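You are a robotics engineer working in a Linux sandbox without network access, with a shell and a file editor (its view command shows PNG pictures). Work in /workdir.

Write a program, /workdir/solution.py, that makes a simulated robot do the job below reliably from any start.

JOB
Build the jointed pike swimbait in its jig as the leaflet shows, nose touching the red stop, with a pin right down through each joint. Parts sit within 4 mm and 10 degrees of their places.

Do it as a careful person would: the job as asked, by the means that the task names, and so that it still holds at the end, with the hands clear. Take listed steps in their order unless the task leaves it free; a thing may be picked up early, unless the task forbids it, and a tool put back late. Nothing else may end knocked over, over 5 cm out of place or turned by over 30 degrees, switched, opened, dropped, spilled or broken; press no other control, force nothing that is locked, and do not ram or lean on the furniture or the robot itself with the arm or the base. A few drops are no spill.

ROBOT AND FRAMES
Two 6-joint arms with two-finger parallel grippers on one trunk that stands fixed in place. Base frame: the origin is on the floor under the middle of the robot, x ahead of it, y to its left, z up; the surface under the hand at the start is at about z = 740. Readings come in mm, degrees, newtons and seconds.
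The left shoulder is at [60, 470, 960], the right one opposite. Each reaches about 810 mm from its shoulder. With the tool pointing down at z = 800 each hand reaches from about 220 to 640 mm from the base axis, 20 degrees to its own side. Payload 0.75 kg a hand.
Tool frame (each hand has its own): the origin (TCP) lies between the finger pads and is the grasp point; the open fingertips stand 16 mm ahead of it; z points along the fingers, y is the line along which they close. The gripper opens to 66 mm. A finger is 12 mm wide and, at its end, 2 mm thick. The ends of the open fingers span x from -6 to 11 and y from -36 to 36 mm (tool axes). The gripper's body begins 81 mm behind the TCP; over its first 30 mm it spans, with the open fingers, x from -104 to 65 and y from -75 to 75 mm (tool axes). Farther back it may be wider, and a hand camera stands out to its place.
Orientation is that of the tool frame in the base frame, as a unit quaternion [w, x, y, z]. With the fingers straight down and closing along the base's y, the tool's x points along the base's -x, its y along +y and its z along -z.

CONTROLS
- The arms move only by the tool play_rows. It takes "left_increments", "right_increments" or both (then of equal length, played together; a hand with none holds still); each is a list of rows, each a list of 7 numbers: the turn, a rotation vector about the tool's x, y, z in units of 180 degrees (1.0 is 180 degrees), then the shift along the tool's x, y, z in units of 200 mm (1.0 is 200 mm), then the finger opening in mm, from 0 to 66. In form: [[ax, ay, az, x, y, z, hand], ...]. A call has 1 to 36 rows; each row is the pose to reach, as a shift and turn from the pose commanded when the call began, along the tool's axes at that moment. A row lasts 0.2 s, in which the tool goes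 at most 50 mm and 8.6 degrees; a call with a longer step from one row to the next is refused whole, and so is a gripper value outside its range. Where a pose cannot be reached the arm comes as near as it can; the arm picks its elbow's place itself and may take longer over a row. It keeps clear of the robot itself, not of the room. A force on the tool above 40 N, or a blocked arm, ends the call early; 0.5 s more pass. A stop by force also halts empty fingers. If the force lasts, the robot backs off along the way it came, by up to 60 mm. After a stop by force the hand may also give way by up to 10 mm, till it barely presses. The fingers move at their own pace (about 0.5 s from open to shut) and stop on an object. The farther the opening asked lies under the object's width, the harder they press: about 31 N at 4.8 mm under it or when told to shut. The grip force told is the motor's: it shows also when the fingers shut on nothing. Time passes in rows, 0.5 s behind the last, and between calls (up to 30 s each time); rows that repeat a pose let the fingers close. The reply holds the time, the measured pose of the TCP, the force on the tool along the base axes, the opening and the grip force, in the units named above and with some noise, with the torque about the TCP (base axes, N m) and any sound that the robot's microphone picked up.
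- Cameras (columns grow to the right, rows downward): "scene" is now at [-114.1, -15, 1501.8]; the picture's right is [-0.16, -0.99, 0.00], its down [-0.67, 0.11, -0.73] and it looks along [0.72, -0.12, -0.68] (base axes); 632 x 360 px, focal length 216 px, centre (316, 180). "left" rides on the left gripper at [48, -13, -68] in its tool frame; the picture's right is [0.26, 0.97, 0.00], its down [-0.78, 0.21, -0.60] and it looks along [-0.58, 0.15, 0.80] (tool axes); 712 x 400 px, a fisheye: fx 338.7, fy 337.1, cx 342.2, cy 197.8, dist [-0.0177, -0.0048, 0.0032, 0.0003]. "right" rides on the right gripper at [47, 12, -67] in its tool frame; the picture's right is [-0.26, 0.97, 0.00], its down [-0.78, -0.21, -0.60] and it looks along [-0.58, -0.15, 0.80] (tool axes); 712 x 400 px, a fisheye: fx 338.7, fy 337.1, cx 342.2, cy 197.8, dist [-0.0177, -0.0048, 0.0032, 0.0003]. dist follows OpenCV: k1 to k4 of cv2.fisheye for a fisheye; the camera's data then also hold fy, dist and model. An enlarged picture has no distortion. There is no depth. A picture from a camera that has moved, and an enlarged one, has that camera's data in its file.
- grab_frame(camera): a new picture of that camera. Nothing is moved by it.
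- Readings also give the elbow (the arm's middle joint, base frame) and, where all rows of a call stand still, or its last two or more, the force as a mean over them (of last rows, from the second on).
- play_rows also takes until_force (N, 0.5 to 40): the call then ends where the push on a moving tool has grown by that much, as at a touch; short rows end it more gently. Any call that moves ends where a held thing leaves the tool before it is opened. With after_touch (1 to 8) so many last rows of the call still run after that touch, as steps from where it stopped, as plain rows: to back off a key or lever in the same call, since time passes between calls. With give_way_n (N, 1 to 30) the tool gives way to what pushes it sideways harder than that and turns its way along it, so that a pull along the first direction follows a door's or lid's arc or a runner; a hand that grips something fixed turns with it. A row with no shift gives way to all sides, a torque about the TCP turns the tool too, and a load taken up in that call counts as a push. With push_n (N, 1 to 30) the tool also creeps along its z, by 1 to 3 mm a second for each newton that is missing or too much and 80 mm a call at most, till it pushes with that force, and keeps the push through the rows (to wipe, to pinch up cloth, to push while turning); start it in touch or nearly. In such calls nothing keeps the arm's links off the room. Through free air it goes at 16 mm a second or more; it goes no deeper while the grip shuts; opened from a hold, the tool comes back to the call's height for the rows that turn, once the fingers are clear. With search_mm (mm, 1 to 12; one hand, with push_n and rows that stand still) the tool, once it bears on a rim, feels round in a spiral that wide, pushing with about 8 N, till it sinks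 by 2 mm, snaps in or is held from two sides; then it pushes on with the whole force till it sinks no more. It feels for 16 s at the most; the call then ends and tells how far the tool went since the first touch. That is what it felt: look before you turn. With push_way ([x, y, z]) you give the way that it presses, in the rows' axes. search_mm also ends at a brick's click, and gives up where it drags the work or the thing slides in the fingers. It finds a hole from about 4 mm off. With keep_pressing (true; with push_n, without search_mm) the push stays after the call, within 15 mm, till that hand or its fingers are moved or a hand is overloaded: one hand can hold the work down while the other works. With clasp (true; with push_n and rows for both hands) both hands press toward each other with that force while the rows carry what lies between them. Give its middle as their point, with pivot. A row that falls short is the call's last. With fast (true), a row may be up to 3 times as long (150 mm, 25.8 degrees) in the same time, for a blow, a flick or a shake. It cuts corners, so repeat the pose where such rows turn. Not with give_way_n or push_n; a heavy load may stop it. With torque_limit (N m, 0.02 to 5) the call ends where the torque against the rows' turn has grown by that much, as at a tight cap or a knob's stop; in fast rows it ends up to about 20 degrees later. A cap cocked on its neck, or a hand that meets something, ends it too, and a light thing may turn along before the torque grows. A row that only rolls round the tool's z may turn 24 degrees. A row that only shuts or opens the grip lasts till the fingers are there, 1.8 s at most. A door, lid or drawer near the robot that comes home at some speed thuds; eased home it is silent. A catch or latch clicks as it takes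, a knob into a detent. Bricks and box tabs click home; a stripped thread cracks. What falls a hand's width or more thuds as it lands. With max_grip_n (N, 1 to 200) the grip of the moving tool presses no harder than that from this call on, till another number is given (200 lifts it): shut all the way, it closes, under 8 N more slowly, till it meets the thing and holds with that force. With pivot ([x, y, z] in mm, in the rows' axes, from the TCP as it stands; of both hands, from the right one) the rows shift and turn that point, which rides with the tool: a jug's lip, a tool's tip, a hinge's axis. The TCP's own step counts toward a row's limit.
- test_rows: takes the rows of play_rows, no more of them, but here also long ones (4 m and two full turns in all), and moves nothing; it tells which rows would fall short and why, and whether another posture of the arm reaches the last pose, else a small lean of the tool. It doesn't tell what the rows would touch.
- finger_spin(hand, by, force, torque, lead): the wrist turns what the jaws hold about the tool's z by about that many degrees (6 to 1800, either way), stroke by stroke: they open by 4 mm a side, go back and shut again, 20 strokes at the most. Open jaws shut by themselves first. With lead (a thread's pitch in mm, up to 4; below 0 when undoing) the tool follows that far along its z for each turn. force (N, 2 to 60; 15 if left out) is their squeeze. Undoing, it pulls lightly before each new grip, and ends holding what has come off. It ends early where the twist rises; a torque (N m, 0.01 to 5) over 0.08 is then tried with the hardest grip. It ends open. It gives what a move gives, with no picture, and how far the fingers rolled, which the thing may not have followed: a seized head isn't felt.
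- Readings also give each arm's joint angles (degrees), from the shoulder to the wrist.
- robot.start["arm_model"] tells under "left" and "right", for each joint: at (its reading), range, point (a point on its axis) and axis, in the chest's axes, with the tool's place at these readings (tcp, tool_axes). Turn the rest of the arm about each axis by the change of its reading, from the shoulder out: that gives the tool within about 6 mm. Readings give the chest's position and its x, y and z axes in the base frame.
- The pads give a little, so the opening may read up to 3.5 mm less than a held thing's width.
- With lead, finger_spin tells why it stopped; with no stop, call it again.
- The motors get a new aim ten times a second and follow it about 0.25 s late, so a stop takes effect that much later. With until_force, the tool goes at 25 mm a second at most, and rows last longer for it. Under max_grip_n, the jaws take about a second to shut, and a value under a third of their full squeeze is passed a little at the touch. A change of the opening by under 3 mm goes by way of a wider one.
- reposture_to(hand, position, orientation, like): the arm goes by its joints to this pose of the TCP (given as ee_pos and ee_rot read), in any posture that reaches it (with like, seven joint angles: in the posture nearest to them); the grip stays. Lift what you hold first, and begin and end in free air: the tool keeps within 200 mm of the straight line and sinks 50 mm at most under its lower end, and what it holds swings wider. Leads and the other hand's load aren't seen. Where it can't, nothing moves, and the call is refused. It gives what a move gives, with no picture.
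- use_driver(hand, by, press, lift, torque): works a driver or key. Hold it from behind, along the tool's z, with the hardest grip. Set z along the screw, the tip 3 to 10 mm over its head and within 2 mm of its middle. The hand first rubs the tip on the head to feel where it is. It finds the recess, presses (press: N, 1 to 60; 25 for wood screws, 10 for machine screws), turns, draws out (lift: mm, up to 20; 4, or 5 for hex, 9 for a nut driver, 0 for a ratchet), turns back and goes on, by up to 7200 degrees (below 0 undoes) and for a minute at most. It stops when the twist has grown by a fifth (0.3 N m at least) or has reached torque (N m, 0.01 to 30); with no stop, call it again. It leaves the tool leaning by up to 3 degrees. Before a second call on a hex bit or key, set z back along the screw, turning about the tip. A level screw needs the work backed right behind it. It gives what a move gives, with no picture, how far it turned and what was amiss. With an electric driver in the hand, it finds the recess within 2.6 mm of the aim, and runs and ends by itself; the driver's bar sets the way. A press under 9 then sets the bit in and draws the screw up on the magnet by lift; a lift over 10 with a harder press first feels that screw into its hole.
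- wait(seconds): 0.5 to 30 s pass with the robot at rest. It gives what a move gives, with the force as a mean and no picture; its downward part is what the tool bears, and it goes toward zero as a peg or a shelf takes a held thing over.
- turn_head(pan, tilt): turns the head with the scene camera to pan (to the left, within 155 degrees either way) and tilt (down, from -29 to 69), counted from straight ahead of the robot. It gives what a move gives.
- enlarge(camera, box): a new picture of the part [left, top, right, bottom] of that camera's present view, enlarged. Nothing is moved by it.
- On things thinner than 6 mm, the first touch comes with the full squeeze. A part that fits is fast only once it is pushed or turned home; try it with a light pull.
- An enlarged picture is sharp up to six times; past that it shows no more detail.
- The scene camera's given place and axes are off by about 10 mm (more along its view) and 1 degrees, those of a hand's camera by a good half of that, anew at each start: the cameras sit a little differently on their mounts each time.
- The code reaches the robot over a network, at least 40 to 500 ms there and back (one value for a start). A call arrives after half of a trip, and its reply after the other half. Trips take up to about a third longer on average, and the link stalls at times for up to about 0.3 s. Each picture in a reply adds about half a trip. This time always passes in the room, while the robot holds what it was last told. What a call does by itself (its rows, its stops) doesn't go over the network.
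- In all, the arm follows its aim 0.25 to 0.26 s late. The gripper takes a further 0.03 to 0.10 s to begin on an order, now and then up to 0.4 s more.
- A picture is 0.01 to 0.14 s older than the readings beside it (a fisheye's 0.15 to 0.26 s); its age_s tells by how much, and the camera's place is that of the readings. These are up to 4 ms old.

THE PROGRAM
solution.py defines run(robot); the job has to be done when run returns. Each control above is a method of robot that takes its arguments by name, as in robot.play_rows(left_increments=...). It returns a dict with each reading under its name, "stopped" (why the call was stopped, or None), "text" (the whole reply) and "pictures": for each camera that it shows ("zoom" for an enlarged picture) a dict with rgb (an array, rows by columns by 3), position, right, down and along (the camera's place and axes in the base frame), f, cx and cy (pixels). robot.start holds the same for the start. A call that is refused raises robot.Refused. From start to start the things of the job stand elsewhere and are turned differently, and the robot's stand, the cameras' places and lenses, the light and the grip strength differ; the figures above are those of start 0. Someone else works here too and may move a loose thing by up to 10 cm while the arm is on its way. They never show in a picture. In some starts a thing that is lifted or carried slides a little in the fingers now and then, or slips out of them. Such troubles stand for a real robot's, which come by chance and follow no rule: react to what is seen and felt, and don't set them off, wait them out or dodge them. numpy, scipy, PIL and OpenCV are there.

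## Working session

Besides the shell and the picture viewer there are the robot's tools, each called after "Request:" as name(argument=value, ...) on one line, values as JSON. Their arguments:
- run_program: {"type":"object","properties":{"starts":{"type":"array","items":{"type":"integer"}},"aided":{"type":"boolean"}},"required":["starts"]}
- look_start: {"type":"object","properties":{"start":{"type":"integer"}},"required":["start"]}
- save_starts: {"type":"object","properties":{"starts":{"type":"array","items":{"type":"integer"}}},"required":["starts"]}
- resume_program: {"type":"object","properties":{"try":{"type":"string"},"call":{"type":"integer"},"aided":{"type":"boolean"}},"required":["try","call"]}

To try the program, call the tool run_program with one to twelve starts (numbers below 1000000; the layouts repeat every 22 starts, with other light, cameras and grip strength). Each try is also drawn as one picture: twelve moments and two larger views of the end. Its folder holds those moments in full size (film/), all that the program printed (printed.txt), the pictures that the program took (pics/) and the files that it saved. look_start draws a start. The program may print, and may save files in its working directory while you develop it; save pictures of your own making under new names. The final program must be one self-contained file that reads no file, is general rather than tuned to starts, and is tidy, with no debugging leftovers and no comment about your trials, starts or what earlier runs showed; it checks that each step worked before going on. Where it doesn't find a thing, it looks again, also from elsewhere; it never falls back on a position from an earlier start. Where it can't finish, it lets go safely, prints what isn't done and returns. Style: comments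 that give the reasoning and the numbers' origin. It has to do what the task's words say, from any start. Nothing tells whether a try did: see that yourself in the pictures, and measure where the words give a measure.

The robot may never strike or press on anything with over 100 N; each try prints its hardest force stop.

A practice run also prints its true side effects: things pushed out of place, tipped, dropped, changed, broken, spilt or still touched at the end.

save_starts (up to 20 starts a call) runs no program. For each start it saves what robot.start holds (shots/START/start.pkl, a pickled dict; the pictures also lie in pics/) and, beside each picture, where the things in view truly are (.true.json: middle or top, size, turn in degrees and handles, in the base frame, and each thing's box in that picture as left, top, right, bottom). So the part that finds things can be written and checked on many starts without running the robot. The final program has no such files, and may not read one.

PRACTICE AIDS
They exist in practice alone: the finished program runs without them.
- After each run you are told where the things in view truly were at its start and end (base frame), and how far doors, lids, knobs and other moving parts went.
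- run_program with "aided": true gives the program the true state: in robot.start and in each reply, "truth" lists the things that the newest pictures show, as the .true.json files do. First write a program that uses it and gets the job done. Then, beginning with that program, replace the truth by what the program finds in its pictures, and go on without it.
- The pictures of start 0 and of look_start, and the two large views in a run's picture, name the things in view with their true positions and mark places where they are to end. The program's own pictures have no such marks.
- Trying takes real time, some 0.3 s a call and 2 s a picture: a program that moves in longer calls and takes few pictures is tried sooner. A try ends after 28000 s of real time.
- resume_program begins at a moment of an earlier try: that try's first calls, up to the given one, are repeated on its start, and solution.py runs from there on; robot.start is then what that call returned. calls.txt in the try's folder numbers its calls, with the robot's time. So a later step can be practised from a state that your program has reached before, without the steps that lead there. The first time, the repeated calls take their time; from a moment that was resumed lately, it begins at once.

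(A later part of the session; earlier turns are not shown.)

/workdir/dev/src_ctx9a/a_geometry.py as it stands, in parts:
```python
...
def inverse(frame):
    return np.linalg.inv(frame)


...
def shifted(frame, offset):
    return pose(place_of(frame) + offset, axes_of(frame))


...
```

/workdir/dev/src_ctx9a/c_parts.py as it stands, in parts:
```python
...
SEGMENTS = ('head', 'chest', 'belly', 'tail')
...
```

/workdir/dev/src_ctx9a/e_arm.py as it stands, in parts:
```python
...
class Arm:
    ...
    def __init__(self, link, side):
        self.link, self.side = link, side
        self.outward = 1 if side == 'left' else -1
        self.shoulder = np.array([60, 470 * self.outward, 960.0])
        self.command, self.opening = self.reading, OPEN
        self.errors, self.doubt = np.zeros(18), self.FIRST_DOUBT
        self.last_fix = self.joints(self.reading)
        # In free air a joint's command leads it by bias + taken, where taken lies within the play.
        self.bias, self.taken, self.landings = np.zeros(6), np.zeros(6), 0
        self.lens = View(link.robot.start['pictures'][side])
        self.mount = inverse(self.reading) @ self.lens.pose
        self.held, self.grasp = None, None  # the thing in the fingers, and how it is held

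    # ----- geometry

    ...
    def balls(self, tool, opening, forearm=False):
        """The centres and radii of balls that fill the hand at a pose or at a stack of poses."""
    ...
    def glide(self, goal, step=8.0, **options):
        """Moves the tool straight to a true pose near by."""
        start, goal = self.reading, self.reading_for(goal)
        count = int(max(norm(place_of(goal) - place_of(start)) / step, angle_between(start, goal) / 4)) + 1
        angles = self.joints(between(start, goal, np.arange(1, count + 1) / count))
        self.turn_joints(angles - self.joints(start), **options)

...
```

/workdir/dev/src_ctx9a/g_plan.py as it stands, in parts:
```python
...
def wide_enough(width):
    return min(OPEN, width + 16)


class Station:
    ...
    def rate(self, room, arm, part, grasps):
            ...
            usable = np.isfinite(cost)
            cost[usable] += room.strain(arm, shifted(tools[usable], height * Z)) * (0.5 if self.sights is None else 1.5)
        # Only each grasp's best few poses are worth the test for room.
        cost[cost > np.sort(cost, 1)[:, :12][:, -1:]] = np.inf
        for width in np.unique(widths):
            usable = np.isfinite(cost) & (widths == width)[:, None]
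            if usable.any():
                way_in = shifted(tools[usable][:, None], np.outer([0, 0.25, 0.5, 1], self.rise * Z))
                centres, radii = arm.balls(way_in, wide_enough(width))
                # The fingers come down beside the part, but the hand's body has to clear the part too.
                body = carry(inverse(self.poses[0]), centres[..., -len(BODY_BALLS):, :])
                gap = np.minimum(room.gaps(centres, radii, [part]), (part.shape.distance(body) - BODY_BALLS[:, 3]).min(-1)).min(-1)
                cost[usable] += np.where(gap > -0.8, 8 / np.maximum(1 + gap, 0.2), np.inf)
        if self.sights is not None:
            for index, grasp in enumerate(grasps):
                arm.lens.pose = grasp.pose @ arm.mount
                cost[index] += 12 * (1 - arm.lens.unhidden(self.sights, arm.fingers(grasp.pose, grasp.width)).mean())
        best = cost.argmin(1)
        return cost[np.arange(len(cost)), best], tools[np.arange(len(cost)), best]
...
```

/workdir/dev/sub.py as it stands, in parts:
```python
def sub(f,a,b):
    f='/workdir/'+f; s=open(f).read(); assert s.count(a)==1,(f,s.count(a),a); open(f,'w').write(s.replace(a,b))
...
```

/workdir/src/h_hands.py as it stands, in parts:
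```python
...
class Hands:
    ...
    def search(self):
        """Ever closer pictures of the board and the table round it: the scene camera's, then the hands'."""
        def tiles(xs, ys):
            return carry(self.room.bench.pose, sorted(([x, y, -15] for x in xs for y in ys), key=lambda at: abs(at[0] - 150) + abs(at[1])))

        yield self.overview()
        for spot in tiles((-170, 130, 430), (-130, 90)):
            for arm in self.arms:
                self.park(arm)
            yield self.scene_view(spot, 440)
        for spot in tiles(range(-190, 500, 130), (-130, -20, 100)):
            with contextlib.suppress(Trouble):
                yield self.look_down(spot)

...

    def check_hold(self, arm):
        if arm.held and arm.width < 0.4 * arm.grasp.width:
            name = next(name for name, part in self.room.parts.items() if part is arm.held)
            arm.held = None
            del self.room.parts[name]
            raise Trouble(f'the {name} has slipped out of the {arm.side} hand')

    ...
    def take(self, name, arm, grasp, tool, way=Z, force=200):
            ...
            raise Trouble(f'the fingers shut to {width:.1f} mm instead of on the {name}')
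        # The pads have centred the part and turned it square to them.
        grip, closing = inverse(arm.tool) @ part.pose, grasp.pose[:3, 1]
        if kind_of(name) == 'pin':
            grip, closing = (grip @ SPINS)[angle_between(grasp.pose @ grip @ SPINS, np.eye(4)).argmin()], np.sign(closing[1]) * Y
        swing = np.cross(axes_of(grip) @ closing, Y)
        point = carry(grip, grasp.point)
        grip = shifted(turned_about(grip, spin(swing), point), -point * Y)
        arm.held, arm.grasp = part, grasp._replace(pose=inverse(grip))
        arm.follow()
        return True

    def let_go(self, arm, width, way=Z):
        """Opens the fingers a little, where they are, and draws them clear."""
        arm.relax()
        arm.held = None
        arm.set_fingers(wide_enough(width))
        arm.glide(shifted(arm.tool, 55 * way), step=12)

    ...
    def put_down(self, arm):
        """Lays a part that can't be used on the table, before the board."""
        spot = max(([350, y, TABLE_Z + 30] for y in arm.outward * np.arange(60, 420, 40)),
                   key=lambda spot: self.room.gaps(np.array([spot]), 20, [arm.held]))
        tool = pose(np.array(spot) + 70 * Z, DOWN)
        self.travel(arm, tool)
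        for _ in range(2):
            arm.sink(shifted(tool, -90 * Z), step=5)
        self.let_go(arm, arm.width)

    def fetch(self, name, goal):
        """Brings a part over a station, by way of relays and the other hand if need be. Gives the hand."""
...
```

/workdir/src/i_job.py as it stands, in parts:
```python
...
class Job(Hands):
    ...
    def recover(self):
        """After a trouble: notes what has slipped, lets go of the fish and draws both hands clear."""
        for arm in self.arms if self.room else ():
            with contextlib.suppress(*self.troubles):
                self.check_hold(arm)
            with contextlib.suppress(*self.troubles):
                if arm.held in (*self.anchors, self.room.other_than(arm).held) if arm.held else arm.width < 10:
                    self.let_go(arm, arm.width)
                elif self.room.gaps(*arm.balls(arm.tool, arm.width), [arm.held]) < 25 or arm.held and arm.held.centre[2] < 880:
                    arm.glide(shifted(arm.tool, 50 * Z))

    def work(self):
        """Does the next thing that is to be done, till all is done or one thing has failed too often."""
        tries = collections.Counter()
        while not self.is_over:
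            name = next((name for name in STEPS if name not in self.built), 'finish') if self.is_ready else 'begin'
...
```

```bash
cd /workdir
cat > /tmp/p1.py <<'E'
exec(open('/workdir/dev/sub.py').read())
sub('src/g_plan.py',"""                centres, radii = arm.balls(way_in, wide_enough(width))
""","""                centres, radii = arm.balls(way_in, wide_enough(width))
                centres = np.concatenate([centres, arm.balls(way_in[:, :1], width)[0]], 1)  # and the fingers shut
""")
sub('src/e_arm.py',"""        self.held, self.grasp = None, None  # the thing in the fingers, and how it is held
""","""        self.held, self.grasp = None, None  # the thing in the fingers, and how it is held
        self.setbacks = 0  # the troubles since it was taken
""")
sub('src/h_hands.py',"""        arm.held, arm.grasp = part, grasp._replace(pose=inverse(grip))
""","""        arm.held, arm.grasp, arm.setbacks = part, grasp._replace(pose=inverse(grip)), 0
""")
sub('src/h_hands.py',"""    def check_hold(self, arm):
        if arm.held and arm.width < 0.4 * arm.grasp.width:
            name = next(name for name, part in self.room.parts.items() if part is arm.held)
""","""    def name_of(self, part):
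        return next(name for name, known in self.room.parts.items() if known is part)

    def check_hold(self, arm):
        if arm.held and arm.width < 0.4 * arm.grasp.width:
            name = self.name_of(arm.held)
""")
sub('src/h_hands.py',"""        \"\"\"Lays a part that can't be used on the table, before the board.\"\"\"
""","""        \"\"\"Lays the held part on the table before the board, however it is held, to be looked for anew.\"\"\"
""")
sub('src/h_hands.py',"""        self.let_go(arm, arm.width)

    def fetch""","""        del self.room.parts[self.name_of(arm.held)]
        self.let_go(arm, arm.width)

    def fetch""")
sub('src/i_job.py',"""        \"\"\"After a trouble: notes what has slipped, lets go of the fish and draws both hands clear.\"\"\"
""","""        \"\"\"After a trouble: notes what has slipped, lets go of the fish and draws both hands clear.
        A part that gives trouble again and again is probably not held as believed, and is put down.\"\"\"
""")
sub('src/i_job.py',"""                    arm.glide(shifted(arm.tool, 50 * Z))

    def work""","""                    arm.glide(shifted(arm.tool, 50 * Z))
                arm.setbacks += 1
                if arm.held and arm.setbacks >= (2 if self.name_of(arm.held) in SEGMENTS else 4):
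                    self.put_down(arm)

    def work""")
sub('src/h_hands.py',"range(-190, 500, 130), (-130, -20, 100))","range(-190, 500, 130), (-240, -130, -20, 100))")
E
python3 /tmp/p1.py; cat dev/base.py; cat dev/show.py; cat dev/t1.py; sed -n 1,80p src/d_vision.py
```

```text
import sys, pickle, json, time, os, glob
sys.path.insert(0, '/workdir/dev')
from load import pics, mont
for f in sorted(glob.glob('/workdir/src/[a-z]_*.py')):
    exec(compile(open(f).read(), f, 'exec'))
import plot
np.set_printoptions(precision=2, suppress=True, linewidth=200)
class FakeRobot:
    Refused = RuntimeError
    def __init__(self, s=0): self.start = pickle.load(open(f'/workdir/shots/{s}/start.pkl', 'rb'))
def overlay(view, things, obstacles=(), crop=None, scale=1, margin=25):
    pts = [view.pixels(view.outline(t, [*things, *obstacles])[0]) for t in things]
    im = view.rgb
    lo = np.zeros(2, int)
    if crop:
        a = np.vstack(pts if crop is True else pts[:crop])
        if len(a) > 3:
            c = (a.min(0)+a.max(0))/2; r = (a.max(0)-a.min(0)).max()/2+margin
            lo = (c-r).astype(int); n = int(2*r)
            im = cv2.warpAffine(im, np.c_[np.eye(2), -lo], (n, n)); scale = 712/n
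    im = cv2.resize(im, None, fx=scale, fy=scale, interpolation=cv2.INTER_CUBIC)
    for k, p in enumerate(pts):
        for u, v in (p-lo+0.5)*scale-0.5:
            cv2.circle(im, (int(u*8), int(v*8)), 10, [(255, 0, 255), (0, 255, 255), (255, 255, 0), (255, 0, 0), (0, 255, 0), (255,128,0)][k % 6], -1, cv2.LINE_AA, 3)
    return im
"""python3 dev/show.py RUN cols size idx[r] ... (r = raw, no overlay)"""
exec(open('/workdir/dev/base.py').read())
def load(run):
    P=pickle.load(open(f'/workdir/runs/{run}/pics.pkl','rb'))
    for p in P: p['rgb']=cv2.imdecode(p['rgb'],1)
    return P
def restore(p):
    v=View(p)
    if 'pose' not in p: return v,{}
    v.pose=p['pose']; v.doubt=p['doubt']; v.riders=[(s,at) for s,at in zip([*FINGERS.values()]*2,p['riders'])]
    T={'bench':Thing(BENCH,p['bench'])}; T.update({k:Thing(SHAPES[kind_of(k)],x) for k,x in p['parts'].items()})
    return v,T
if __name__=='__main__' and len(sys.argv)>4:
    P=load(sys.argv[1]); ims=[]
    for a in sys.argv[4:]:
        v,T=restore(P[int(a.rstrip('r'))])
        ims.append(v.rgb if a.endswith('r') or not T else overlay(v,[*T.values(),*(Thing(s,v.pose@at) for s,at in v.riders)]))
    mont(ims,int(sys.argv[2]),int(sys.argv[3]),labels=sys.argv[4:])
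exec(open('/workdir/dev/base.py').read())
ims=[];R=[]
for s in map(int,sys.argv[1:]):
    L=pickle.load(open(f'runs/015_start{s}/log.pkl','rb'))
    v=View(L[1]); g=v.pose; t0=time.time(); b=find_bench(v); fix=v.pose@inverse(g)
    T=[t for t in L[0]['truth'] if t['name'].startswith('pike')]
    sh={4:50,14:50,8:-50}.get(s,0)
    toroom=b.pose@inverse(pose([485,175.5+sh,CHANNEL_Z],turn(Z,-90))); G=Ground([b])
    for p,t in zip(L[2:6],T):
        z=View(p); z.pose=fix@z.pose; c=carry(toroom,np.array(t['centre'],float))
        green=colour_mask(z,'head')
        pa=min(patches(green,150),key=lambda q:norm(q-z.pixels(c)).min())
        t0=time.time(); best={k:recognise([z],G,z.on_level(pa.mean(0),BOARD_Z+15),green,k) for k in SEGMENTS}
        k=max(best,key=lambda k:best[k][0]); th=best[k][1]; name=t['name'].split()[1]
        P=inverse(toroom)@best[name][1].pose
        print(s,name,'OK ' if k==name else 'BAD',' '.join('%.2f'%best[k][0] for k in SEGMENTS),'d',(carry(P,SHAPES[name].centre)-t['centre']).round(0),'yaw %.0f/%.0f tilt %.0f/%.0f'%(np.degrees(np.arctan2(P[1,0],P[0,0])),t['yaw'],angle_of(P[:3,2],Z),t['tilt']),'t %.1f'%(time.time()-t0),flush=True)


# ---------------------------------------------------------------------------------------------
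# Vision: things and cameras are moved till the shapes' outlines lie on the pictures' edges.
# ---------------------------------------------------------------------------------------------


def slack(place, angle, axes=np.eye(3), lever=np.zeros(3)):
    """The covariance of a pose that may be off by so many mm and degrees (one number or three each).
    lever leads from the point about which it turns to its pivot."""
    both = block_diag(axes, axes)
    both[:3, 3:] = np.cross(axes.T, lever).T
    return both @ np.diag(np.r_[np.ones(3) * place, np.radians(np.ones(3) * angle)] ** 2) @ both.T


class Thing:
    def __init__(self, shape, frame, doubt=slack(0.1, 0.1)):
        self.shape, self.pose, self.doubt = shape, frame, doubt
        self.pivot = shape.centre

    @property
    def centre(self):
        return carry(self.pose, self.pivot)

    def hides(self, points, eye):
        back = inverse(self.pose)
        return self.shape.hides(carry(back, points), carry(back, eye))

    def distance(self, points):
        return self.shape.distance(carry(inverse(self.pose), points))


class View:
    """A picture with its lens. The pose's axes are the picture's right, down and along."""

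    def __init__(self, picture):
        self.rgb = np.asarray(picture['rgb'], np.uint8)
        self.size = np.array(self.rgb.shape[1::-1])
        self.focal = np.array([picture['f'], picture.get('fy') or picture['f']], float)
        self.middle = np.array([picture['cx'], picture['cy']], float) - 0.5
        self.bend = picture['dist'] if picture.get('model') == 'fisheye' else None
        axes = np.array([picture['right'], picture['down'], picture['along']], float).T
        self.pose = pose(picture['position'], Rotation.from_matrix(axes).as_matrix())
        self.pivot, self.doubt = np.zeros(3), slack(10, 1)
        self.riders = []  # (shape, pose in the camera's frame) of what is fixed to the camera
        # In logarithms a shadow changes the brightness alone, and a colour cast shifts all alike.
        red, green, blue = np.log(self.rgb.astype(np.float32) + 10).transpose(2, 0, 1)
        self.pyramid = [np.dstack([0.25 * (red + green + blue), green - red, (red + green) / 2 - blue])]
        self.fields = {}

    @property
    def centre(self):
        return place_of(self.pose)

    def pixels(self, points):
        local = (points - self.centre) @ axes_of(self.pose)
        if self.bend is None:
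            return self.focal * local[..., :2] / np.maximum(local[..., 2:], 1e-3) + self.middle
        off_axis = norm(local[..., :2])[..., None] + 1e-9
        angle = np.arctan2(off_axis, local[..., 2:])
        angle = angle * (1 + sum(k * angle ** (2 * i + 2) for i, k in enumerate(self.bend)))
        return self.focal * angle * local[..., :2] / off_axis + self.middle

    def rays(self, pixels):
        flat = (np.asarray(pixels, float) - self.middle) / self.focal
        if self.bend is None:
            local = unit(np.concatenate([flat, np.ones_like(flat[..., :1])], -1))
        else:
            angle = bent = norm(flat)[..., None]
            for _ in range(5):
                angle = bent / (1 + sum(k * angle ** (2 * i + 2) for i, k in enumerate(self.bend)))
            local = np.concatenate([unit(flat) * np.sin(angle), np.cos(angle)], -1)
        return local @ axes_of(self.pose).T

    def on_level(self, pixels, height):
        rays = self.rays(pixels)
        return self.centre + rays * (height - self.centre[2]) / np.minimum(rays[..., 2:], -1e-3)

    def shows(self, points, border=3):
        pixels = self.pixels(points)
```

```bash
cd /workdir && sed -n 80,260p src/d_vision.py; for s in 88 89 90 91; do echo == $s; grep -c identify runs/033_start$s/log.txt; grep "identify" runs/033_start$s/log.txt | grep "pin" | awk '{$1="";$2="";print}' | cut -c1-110 | head -12; done
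```

```text
        pixels = self.pixels(points)
        return np.all((pixels > border) & (pixels < self.size - 1 - border), -1)

    def pixel_mm(self, point):
        return norm(point - self.centre) / self.focal[0]

    def box_round(self, point, width):
        """The part of this picture that shows a field so many mm wide round a point."""
        half = min(width / 2 / self.pixel_mm(point), self.size[1] / 2 - 1)
        middle = np.clip(self.pixels(point), half, self.size - half)
        return [int(n) for n in (*(middle - half), *(middle + half))]

    def level(self, index):
        while len(self.pyramid) <= index:
            self.pyramid.append(cv2.pyrDown(self.pyramid[-1]))
        return self.pyramid[index]

    def field(self, index):
        """The edges as two channels, cos and sin of twice their angle, so that either sign counts."""
        if index not in self.fields:
            dx, dy = (cv2.Sobel(self.level(index), cv2.CV_32F, *order, scale=0.25) for order in ((1, 0), (0, 1)))
            xx, yy, xy = (dx * dx).sum(2), (dy * dy).sum(2), (dx * dy).sum(2)
            sharp = np.dstack([xx - yy, 2 * xy]) / (xx + yy + 0.15 ** 2)[..., None]
            self.fields[index] = cv2.GaussianBlur(sharp, (0, 0), 0.8)
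        return self.fields[index]

    def unhidden(self, points, others):
        seen = self.shows(points)
        for other in [*others, *(Thing(shape, self.pose @ at) for shape, at in self.riders)]:
            if seen.any():
                seen[seen] = ~other.hides(points[seen], self.centre)
        return seen

    def outline(self, thing, others=()):
        """The thing's outline as far as this picture shows it: points and the ways across them."""
        points, across = thing.shape.outline(carry(inverse(thing.pose), self.centre))
        points, across = carry(thing.pose, points), across @ axes_of(thing.pose).T
        seen = self.unhidden(points, [other for other in dict.fromkeys(others) if other is not thing])
        return points[seen], across[seen]

    def cover(self, thing):
        """The pixels that the thing's solids cover."""
        mask = np.zeros(self.size[::-1], np.uint8)
        pixels = np.clip(self.pixels(carry(thing.pose, thing.shape.corners)), -1e4, 1e4)
        return cv2.fillConvexPoly(mask, cv2.convexHull(np.int32(pixels.round())), 1) > 0

    def edges_near(self, points, across, index, count=8):
        """Looks across an outline in a picture halved index times. Gives the mm in a pixel at each
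        point, and for each pixel up to count away where an edge peaks and how sure it is (0 to 1)."""
        middle = self.pixels(points)
        way = self.pixels(points + 0.1 * across) - middle
        pixel_mm = 0.1 * 2 ** index / norm(way)
        steps = np.arange(-count - 2, count + 3)
        line = middle[:, None] / 2 ** index + steps[:, None] * unit(way)[:, None]
        beside = unit(way)[:, None, ::-1] * [1, -1]
        colours = sum(cv2.remap(self.level(index), np.float32(line + k * beside), None, cv2.INTER_LINEAR,
                                borderMode=cv2.BORDER_REPLICATE) for k in (-1, 0, 1)) / 3
        change = norm(colours[:, 2:] - colours[:, :-2])
        before, here, after = change[:, :-2], change[:, 1:-1], change[:, 2:]
        peak = (here >= before) & (here > after)
        offsets = steps[2:-2] + peak * 0.5 * (after - before) / (2 * here - before - after + 1e-9)
        # A step of 0.1 in the logarithm is a faint edge; grain stays well below that.
        return pixel_mm, offsets, peak * here ** 2 / (here ** 2 + 0.1 ** 2)

    def support(self, thing, others, shifts):
        """For each of many shifts of a thing, how much of its outline lies along edges; and its length."""
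        points, across = self.outline(thing, others)
        if len(points) < 5:
            return np.zeros(len(shifts)), 0
        index = max(0, int(round(np.log2(0.5 / self.pixel_mm(points.mean(0))))))
        u, v = unit(self.pixels(points + 0.1 * across) - self.pixels(points)).T
        edges = cv2.remap(self.field(index), np.float32(self.pixels(points + shifts[:, None]) / 2 ** index), None, cv2.INTER_LINEAR)
        return edges[..., 0] @ (u * u - v * v) + edges[..., 1] @ (2 * u * v), len(points)

    def match(self, thing, others=(), within=0.35):
        """The share of the thing's visible outline that has an edge within so many mm, and its length."""
        points, across = self.outline(thing, others)
        if len(points) < 5:
            return 0.0, 0.0
        index = max(0, int(np.log2(within / self.pixel_mm(points.mean(0)) / 1.5)))
        pixel_mm, offsets, sure = self.edges_near(points, across, index, 5)
        width = np.maximum(within / pixel_mm, 0.8)[:, None]
        return (sure * np.exp(-0.5 * (offsets / width) ** 2)).max(1).mean(), len(points) * thing.shape.spacing


def match(views, things, others=()):
    """The share of the things' outlines that lies on edges, over all views."""
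    shares, lengths = np.transpose([view.match(thing, others) for view in views for thing in things])
    return shares @ lengths / (lengths.sum() + 5)


def beliefs(*items):
    return {item: (item.pose, item.doubt) for item in items}


def fit(views, things, free, reach, obstacles=()):
    """Moves some things and views so that the things' outlines lie on the edges of all views. free
    holds for each of them the pose and covariance believed so far; reach is the first error in mm."""
    slots = {item: slice(6 * i, 6 * i + 6) for i, item in enumerate(free)}
    stiffness = block_diag(*(np.linalg.inv(doubt) for _, doubt in free.values()))
    finest = min(view.pixel_mm(things[0].centre) for view in views)
    rounds = max(0, int(np.ceil(np.log2(reach / 4 / finest))))
    for halvings in [rounds, *range(rounds, -1, -1), 0]:
        parts = []
        for view, thing in itertools.product(views, things):
            points, across = view.outline(thing, [*things, *obstacles])
            if len(points) < 5:
                continue
            index = max(0, int(round(np.log2(finest * 2 ** halvings / view.pixel_mm(points.mean(0))))))
            pixel_mm, offsets, sure = view.edges_near(points, across, index)
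            rows = np.zeros((len(points), len(stiffness)))
            for item, sign in ((thing, 1), (view, -1)):
                if item in slots:
                    rows[:, slots[item]] = sign * np.c_[across, np.cross(points - item.centre, across)]
            # An edge is good to about a pixel and the shapes to 0.2 mm, and such errors run alike
            # along some 6 mm of outline.
            weights = min(1, thing.shape.spacing / 6) / (1 + (0.2 / pixel_mm) ** 2)
            parts.append((rows / pixel_mm[:, None], offsets, sure, weights))
        if not parts:
            return
        rows, offsets, sure, weights = map(np.concatenate, zip(*parts))
        moved = np.concatenate([twist_between(guess, item.pose, item.pivot) for item, (guess, _) in free.items()])
        step = np.zeros(len(moved))
        # Each point is drawn to the edges near it; the range narrows as the outline settles.
        for width in np.geomspace(3.5, 1.2, 10):
            pull = sure * np.exp(-0.5 * ((offsets - (rows @ step)[:, None]) / width) ** 2)
            total = pull.sum(1)
            aim = (pull * offsets).sum(1) / (total + 1e-9)
            weighted = rows.T * (weights * total / (total + 0.3))
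            doubt = np.linalg.inv(weighted @ rows + stiffness)
            step = doubt @ (weighted @ aim - stiffness @ moved)
        for item, slot in slots.items():
            item.pose, item.doubt = twisted(item.pose, step[slot], item.centre), doubt[slot, slot]


def search_plane(views, thing, others, pivot, axes):
    """The thing's likeliest poses, best first, if it may have swung by up to 60 degrees about the
    y axis through a pivot and shifted by up to 8 mm along x and z."""
    x, z = grid(*[np.linspace(-8, 8, 21)] * 2)
    shifts, found = np.c_[x, 0 * x, z] @ axes.T, []
    for swing in range(-60, 61, 3):
        trial = Thing(thing.shape, turned_about(thing.pose, turn(axes[:, 1], swing), pivot))
        supports, counts = zip(*(view.support(trial, [other for other in others if other is not thing], shifts) for view in views))
        scores = sum(supports) / (sum(counts) + 20) * (1 - (norm(shifts) / 30) ** 2 - (swing / 180) ** 2)
        found.append((scores.max(), shifted(trial.pose, shifts[scores.argmax()])))
    return [frame for _, frame in sorted(found, key=lambda best: -best[0])]


def slide(view, things, reach, obstacles=(), rolls=(0,), scales=(1,)):
    """Slides, rolls and scales the things' outline over the picture, up to reach mm. Gives the
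    motion in the room, as a pose, that takes them to the best place, and its score."""
    points, across = map(np.vstack, zip(*(view.outline(t, [*things, *obstacles]) for t in things)))
    if len(points) < 5:
        return np.eye(4), 0.0
    centre = points.mean(0)
    grain = max(0.4, min(norm(points - centre).mean() / 30, reach / 8))
    index = max(0, int(round(np.log2(grain / view.pixel_mm(centre)))))
    margin = int(reach / view.pixel_mm(centre) / 2 ** index) + 1
    field, sight = view.field(index), unit(centre - view.centre)
    # Of two places that match alike, as along a rail, the nearer one wins.
    favour = 1 - 0.15 * np.add.outer(*[np.linspace(-1, 1, 2 * margin + 1) ** 2] * 2)
    best = (-np.inf, None, None)
    for roll, scale in itertools.product(rolls, scales):
        motion = shifted(turned_about(np.eye(4), turn(sight, roll), centre), (centre - view.centre) * (1 / scale - 1))
        pixels = view.pixels(carry(motion, points))
        u, v = unit(view.pixels(carry(motion, points + 0.1 * across)) - pixels).T
        cells = np.round(pixels / 2 ** index).astype(int)
        low, high = cells.min(0), cells.max(0) + 1
        stamp = np.zeros((*(high - low)[::-1], 2), np.float32)
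        np.add.at(stamp, tuple((cells - low).T[::-1]), np.c_[u * u - v * v, 2 * u * v])
        window = cv2.warpAffine(field, np.c_[np.eye(2), margin - low], tuple(int(n) for n in high - low + 2 * margin))
        _, score, _, at = cv2.minMaxLoc(cv2.matchTemplate(window, stamp, cv2.TM_CCORR) * favour)
        if score > best[0]:
            best = (score, motion, (np.array(at) - margin) * 2 ** index)
    score, motion, offset = best
    swing = spin(np.cross(sight, view.rays(view.pixels(centre) + offset)))
    return turned_about(motion, swing, view.centre), score / len(points)
== 88
265
  identify [53] [323.3 72.1 -14.3] r[ 0.36 pin 1 centre [319. 61.6 -2.4] yaw -98 tilt 94
  identify [54, 55] [316.8 77.2 -3.9] r[ 0.08 pin 1 centre [319.3 64.9 -8. ] yaw 81 tilt 65
  identify [55, 54] [335. 73.6 -3.9] r[ 0.06 pin 1 centre [334.3 65.7 25.2] yaw 93 tilt 76
  identify [55, 54] [315.6 75.3 -3.9] r[ 0.13 pin 1 centre [361.8 80.9 9.9] yaw -63 tilt 59
  identify [53] [370.1 71.8 -14.3] r[ 0.28 pin 1 centre [382.6 58.3 0.3] yaw -79 tilt 87
  identify [56] [313.3 73.8 -14.3] r[ 0.34 pin 1 centre [312.8 58.3 1.4] yaw -91 tilt 91
  identify [56] [320. 87.2 -14.3] r[ 0.11 pin 1 centre [333.6 61.6 -1.7] yaw -98 tilt 74
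  identify [56] [189.5 116. -14.3] r[ 0.33 pin 1 centre [195.8 110.8 -4.9] yaw -86 tilt 83
  identify [56] [ 67.6 120.5 -14.3] r[ 0.32 pin 1 centre [ 85.5 103.2 4.6] yaw 91 tilt 76
  identify [57] [ 60.8 -68.1 -14.3] r[ 0.32 pin 1 centre [ 78. -79.8 -15.8] yaw -89 tilt 89
  identify [57] [156.3 -81.2 -14.3] r[ 0.50 pin 1 centre [145.5 -79.6 -16.2] yaw -91 tilt 89
  identify [57] [ 28.2 -80.8 -14.3] r[ 0.35 pin 1 centre [ 8.7 -76.6 -20.1] yaw 96 tilt 101
== 89
258
  identify [55] [325.4 72.2 -14.3] r[ 0.35 pin 1 centre [318.4 61.4 -1.9] yaw -96 tilt 100
  identify [56, 57] [312.3 64.9 -5.8] r[ 0.23 pin 1 centre [315.5 60.2 0.4] yaw -92 tilt 97
  identify [56, 57] [317.4 78.6 -5.8] r[ 0.17 pin 1 centre [316.2 75.2 -6.1] yaw -46 tilt 94
  identify [57, 56] [311.6 64.2 -5.8] r[ 0.15 pin 1 centre [320.3 64.4 -15.6] yaw 88 tilt 81
  identify [57, 56] [319.4 77.8 -5.8] r[ 0.14 pin 1 centre [315. 58.3 2.4] yaw -96 tilt 98
  identify [57, 56] [329.8 64. -5.8] r[ 0.14 pin 1 centre [320.9 62.8 -11.6] yaw -95 tilt 73
  identify [55] [370.9 72.4 -14.3] r[ 0.41 pin 1 centre [359. 65.8 -5.6] yaw 99 tilt 102
  identify [58, 59] [395.1 64.7 -10.1] r[ 0.30 pin 1 centre [383.7 64.6 -15.1] yaw 93 tilt 83
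  identify [58, 59] [383.4 81.7 -10.1] r[ 0.28 pin 1 centre [380.5 60.6 -0.1] yaw 94 tilt 101
  identify [58, 59] [376.1 66. -10.1] r[ 0.27 pin 1 centre [382.9 60.9 -1. ] yaw -95 tilt 99
  identify [59, 58] [379.5 79.3 -10.1] r[ 0.23 pin 1 centre [376.1 60.1 25.5] yaw -36 tilt 104
  identify [59, 58] [397.6 64.5 -10.1] r[ 0.29 pin 1 centre [384.5 63. -10.9] yaw 86 tilt 73
== 90
7
== 91
11
```

```bash
cd /workdir && grep -n "FOUND\|FIND\|DROP" runs/033_start88/log.txt | cut -c1-120; grep "identify" runs/033_start88/log.txt | grep "pin" | awk '{$1="";$2="";print}' | sed 's/r\[.*\] 0\./ 0./' | awk '{for(i=1;i<=NF;i++) if($i ~ /^0\.[0-9][0-9]$/ && $i>0.44){print; break}}' | cut -c1-110 | head -30; python3 dev/show.py 033_start88 2 700 53r 56r 57r 55r
```

```text
35:  37   80.7 DROP head [22.9 -5.6 74.3] r[-2.2  1.2  1.4]
43:  43   88.0 FIND head
50:  49  102.7 FOUND head [55.3  5.6 15.3]
135: 125  226.1 DROP chest [66.5 -4.4 67.6] r[ 0.1 -0.3  0.5]
144: 134  237.3 FIND chest
151: 139  247.7 FOUND chest [101.    4.5  21.8]
231: 210  384.7 DROP pin 1 [ 75.3 -17.1  95.8] r[  0.8   2.1 159.5]
249: 226  410.1 FIND pin 1
272: 244  456.1 FOUND pin 1 [ 71.8 -55.  -18.6]
369: 342  628.6 DROP belly [110.6  14.1  68.2] r[-0.6  0.7 -1.2]
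378: 352  644.4 FIND belly
385: 357  654.8 FOUND belly [151.7  82.9  -3.8]
463: 429  790.9 DROP pin 2 [108.    4.3  98.3] r[  0.1  -1.5 161.3]
500: 461  841.6 FIND pin 2
539: 500  952.8 FOUND pin 2 [ 89.6  54.6 -15.5]
622: 585 1094.4 DROP tail [182.1 -10.2  68.3] r[-1.7  1.9  1.2]
631: 594 1105.9 FIND tail
638: 599 1115.7 FOUND tail [199.3  -4.4  18.2]
730: 678 1237.2 DROP pin 3 [163.2  21.6  97.9] r[  0.3  -0.2 158.8]
748: 696 1270.3 FIND pin 3
803: 740 1388.9 FOUND pin 3 [154.5  49.4 -15.3]
818: 750 1412.1 FIND pin 3
876: 796 1553.4 FOUND pin 3 [154.3  49.5 -15.4]
891: 806 1577.6 FIND pin 3
933: 847 1687.8 FOUND pin 3 [154.3  49.5 -15.3]
948: 857 1708.5 FIND pin 3
1001: 904 1833.9 FOUND pin 3 [154.8  49.4 -15.4]
1016: 914 1855.4 FIND pin 3
1042: 936 1908.5 FOUND pin 3 [358.9  86.6  -6.6]
1057: 948 1942.8 FIND pin 3
1106: 981 2034.1 FOUND pin 3 [313.2  86.  -14. ]
1121: 993 2075.8 FIND pin 3
1176:1047 2223.6 FOUND pin 3 [154.1  49.5 -15.3]
  identify [57] [156.3 -81.2 -14.3] r[ 0.50 pin 1 centre [145.5 -79.6 -16.2] yaw -91 tilt 89
  identify [61, 60] [ 62.4 -62.6 -24. ] r[ 0.61 pin 1 centre [ 71.8 -55. -18.6] yaw 136 tilt 93
  identify [119] [321.7 87.1 -14.3] r[ 0.59 pin 2 centre [321.2 95. -14.3] yaw 71 tilt 85
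  identify [119] [101.9 66.6 -14.3] r[ 0.56 pin 2 centre [ 90.2 53.4 -14.2] yaw -37 tilt 93
  identify [122, 123] [105.9 69.5 -15.5] r[ 0.57 pin 2 centre [ 89.6 54.6 -15.5] yaw -46 tilt 84
  identify [168] [391.2 87. -14.3] r[ 0.63 pin 3 centre [376. 93.1 -14.7] yaw 68 tilt 85
  identify [168] [355.5 86.9 -14.3] r[ 0.53 pin 3 centre [371.7 92.3 -13.4] yaw -61 tilt 80
  identify [178] [336. 92.7 -14.3] r[ 0.53 pin 3 centre [327.6 95.8 -15.1] yaw 67 tilt 83
  identify [178] [332.1 81.2 -14.3] r[ 0.51 pin 3 centre [350.6 99.1 -14.8] yaw 101 tilt 86
  identify [178] [321.9 87.1 -14.3] r[ 0.47 pin 3 centre [341. 97.5 -14.7] yaw -84 tilt 86
  identify [185] [136.9 51.7 -14.3] r[ 0.69 pin 3 centre [134.3 45.1 -5.7] yaw 112 tilt 60
  identify [203] [391.3 87. -14.3] r[ 0.67 pin 3 centre [376. 93.2 -14.7] yaw 68 tilt 85
  identify [203] [355.5 86.9 -14.3] r[ 0.55 pin 3 centre [371.7 92.3 -13.4] yaw -61 tilt 80
  identify [211] [338.1 92.6 -14.3] r[ 0.60 pin 3 centre [353.7 99. -14.8] yaw 101 tilt 86
  identify [211] [321.6 86.9 -14.3] r[ 0.65 pin 3 centre [321. 95.7 -14.2] yaw -112 tilt 82
  identify [216] [137.2 52.1 -14.3] r[ 0.48 pin 3 centre [136.5 43. -4.8] yaw 106 tilt 65
  identify [217, 218] [122.2 42.6 4.2] r[ 0.46 pin 3 centre [154.3 49.5 -15.4] yaw 80 tilt 87
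  identify [218, 217] [125.7 57.6 4.2] r[ 0.47 pin 3 centre [154.3 49.5 -15.4] yaw -100 tilt 86
  identify [232] [391.2 87. -14.3] r[ 0.64 pin 3 centre [375.9 93.2 -14.7] yaw 68 tilt 85
  identify [232] [355.5 86.9 -14.3] r[ 0.57 pin 3 centre [371.6 92.3 -13.4] yaw -61 tilt 80
  identify [242] [321.8 86.8 -14.3] r[ 0.57 pin 3 centre [321.5 96. -15.1] yaw -109 tilt 84
  identify [242] [134.1 52.6 -14.3] r[ 0.47 pin 3 centre [155.1 48.8 -14.8] yaw 80 tilt 87
  identify [245, 246] [136.3 51.6 -13.7] r[ 0.46 pin 3 centre [154.3 49.5 -15.3] yaw 80 tilt 87
  identify [262] [391.2 87. -14.3] r[ 0.62 pin 3 centre [375.8 92.5 -14.7] yaw 69 tilt 87
  identify [262] [355.5 86.9 -14.3] r[ 0.54 pin 3 centre [371.6 92.3 -13.4] yaw -61 tilt 80
  identify [270] [334.8 89.8 -14.3] r[ 0.56 pin 3 centre [323. 95.5 -15.2] yaw -114 tilt 83
  identify [275] [137.1 52. -14.3] r[ 0.55 pin 3 centre [154.9 48.9 -14.8] yaw -101 tilt 87
  identify [276, 277] [136.1 51.6 -13.7] r[ 0.45 pin 3 centre [154.8 49.4 -15.4] yaw -100 tilt 87
  identify [293] [391.2 87. -14.3] r[ 0.64 pin 3 centre [375.9 93.1 -14.7] yaw 68 tilt 85
  identify [309] [391.3 87. -14.3] r[ 0.63 pin 3 centre [376. 93.1 -14.7] yaw 68 tilt 85
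```

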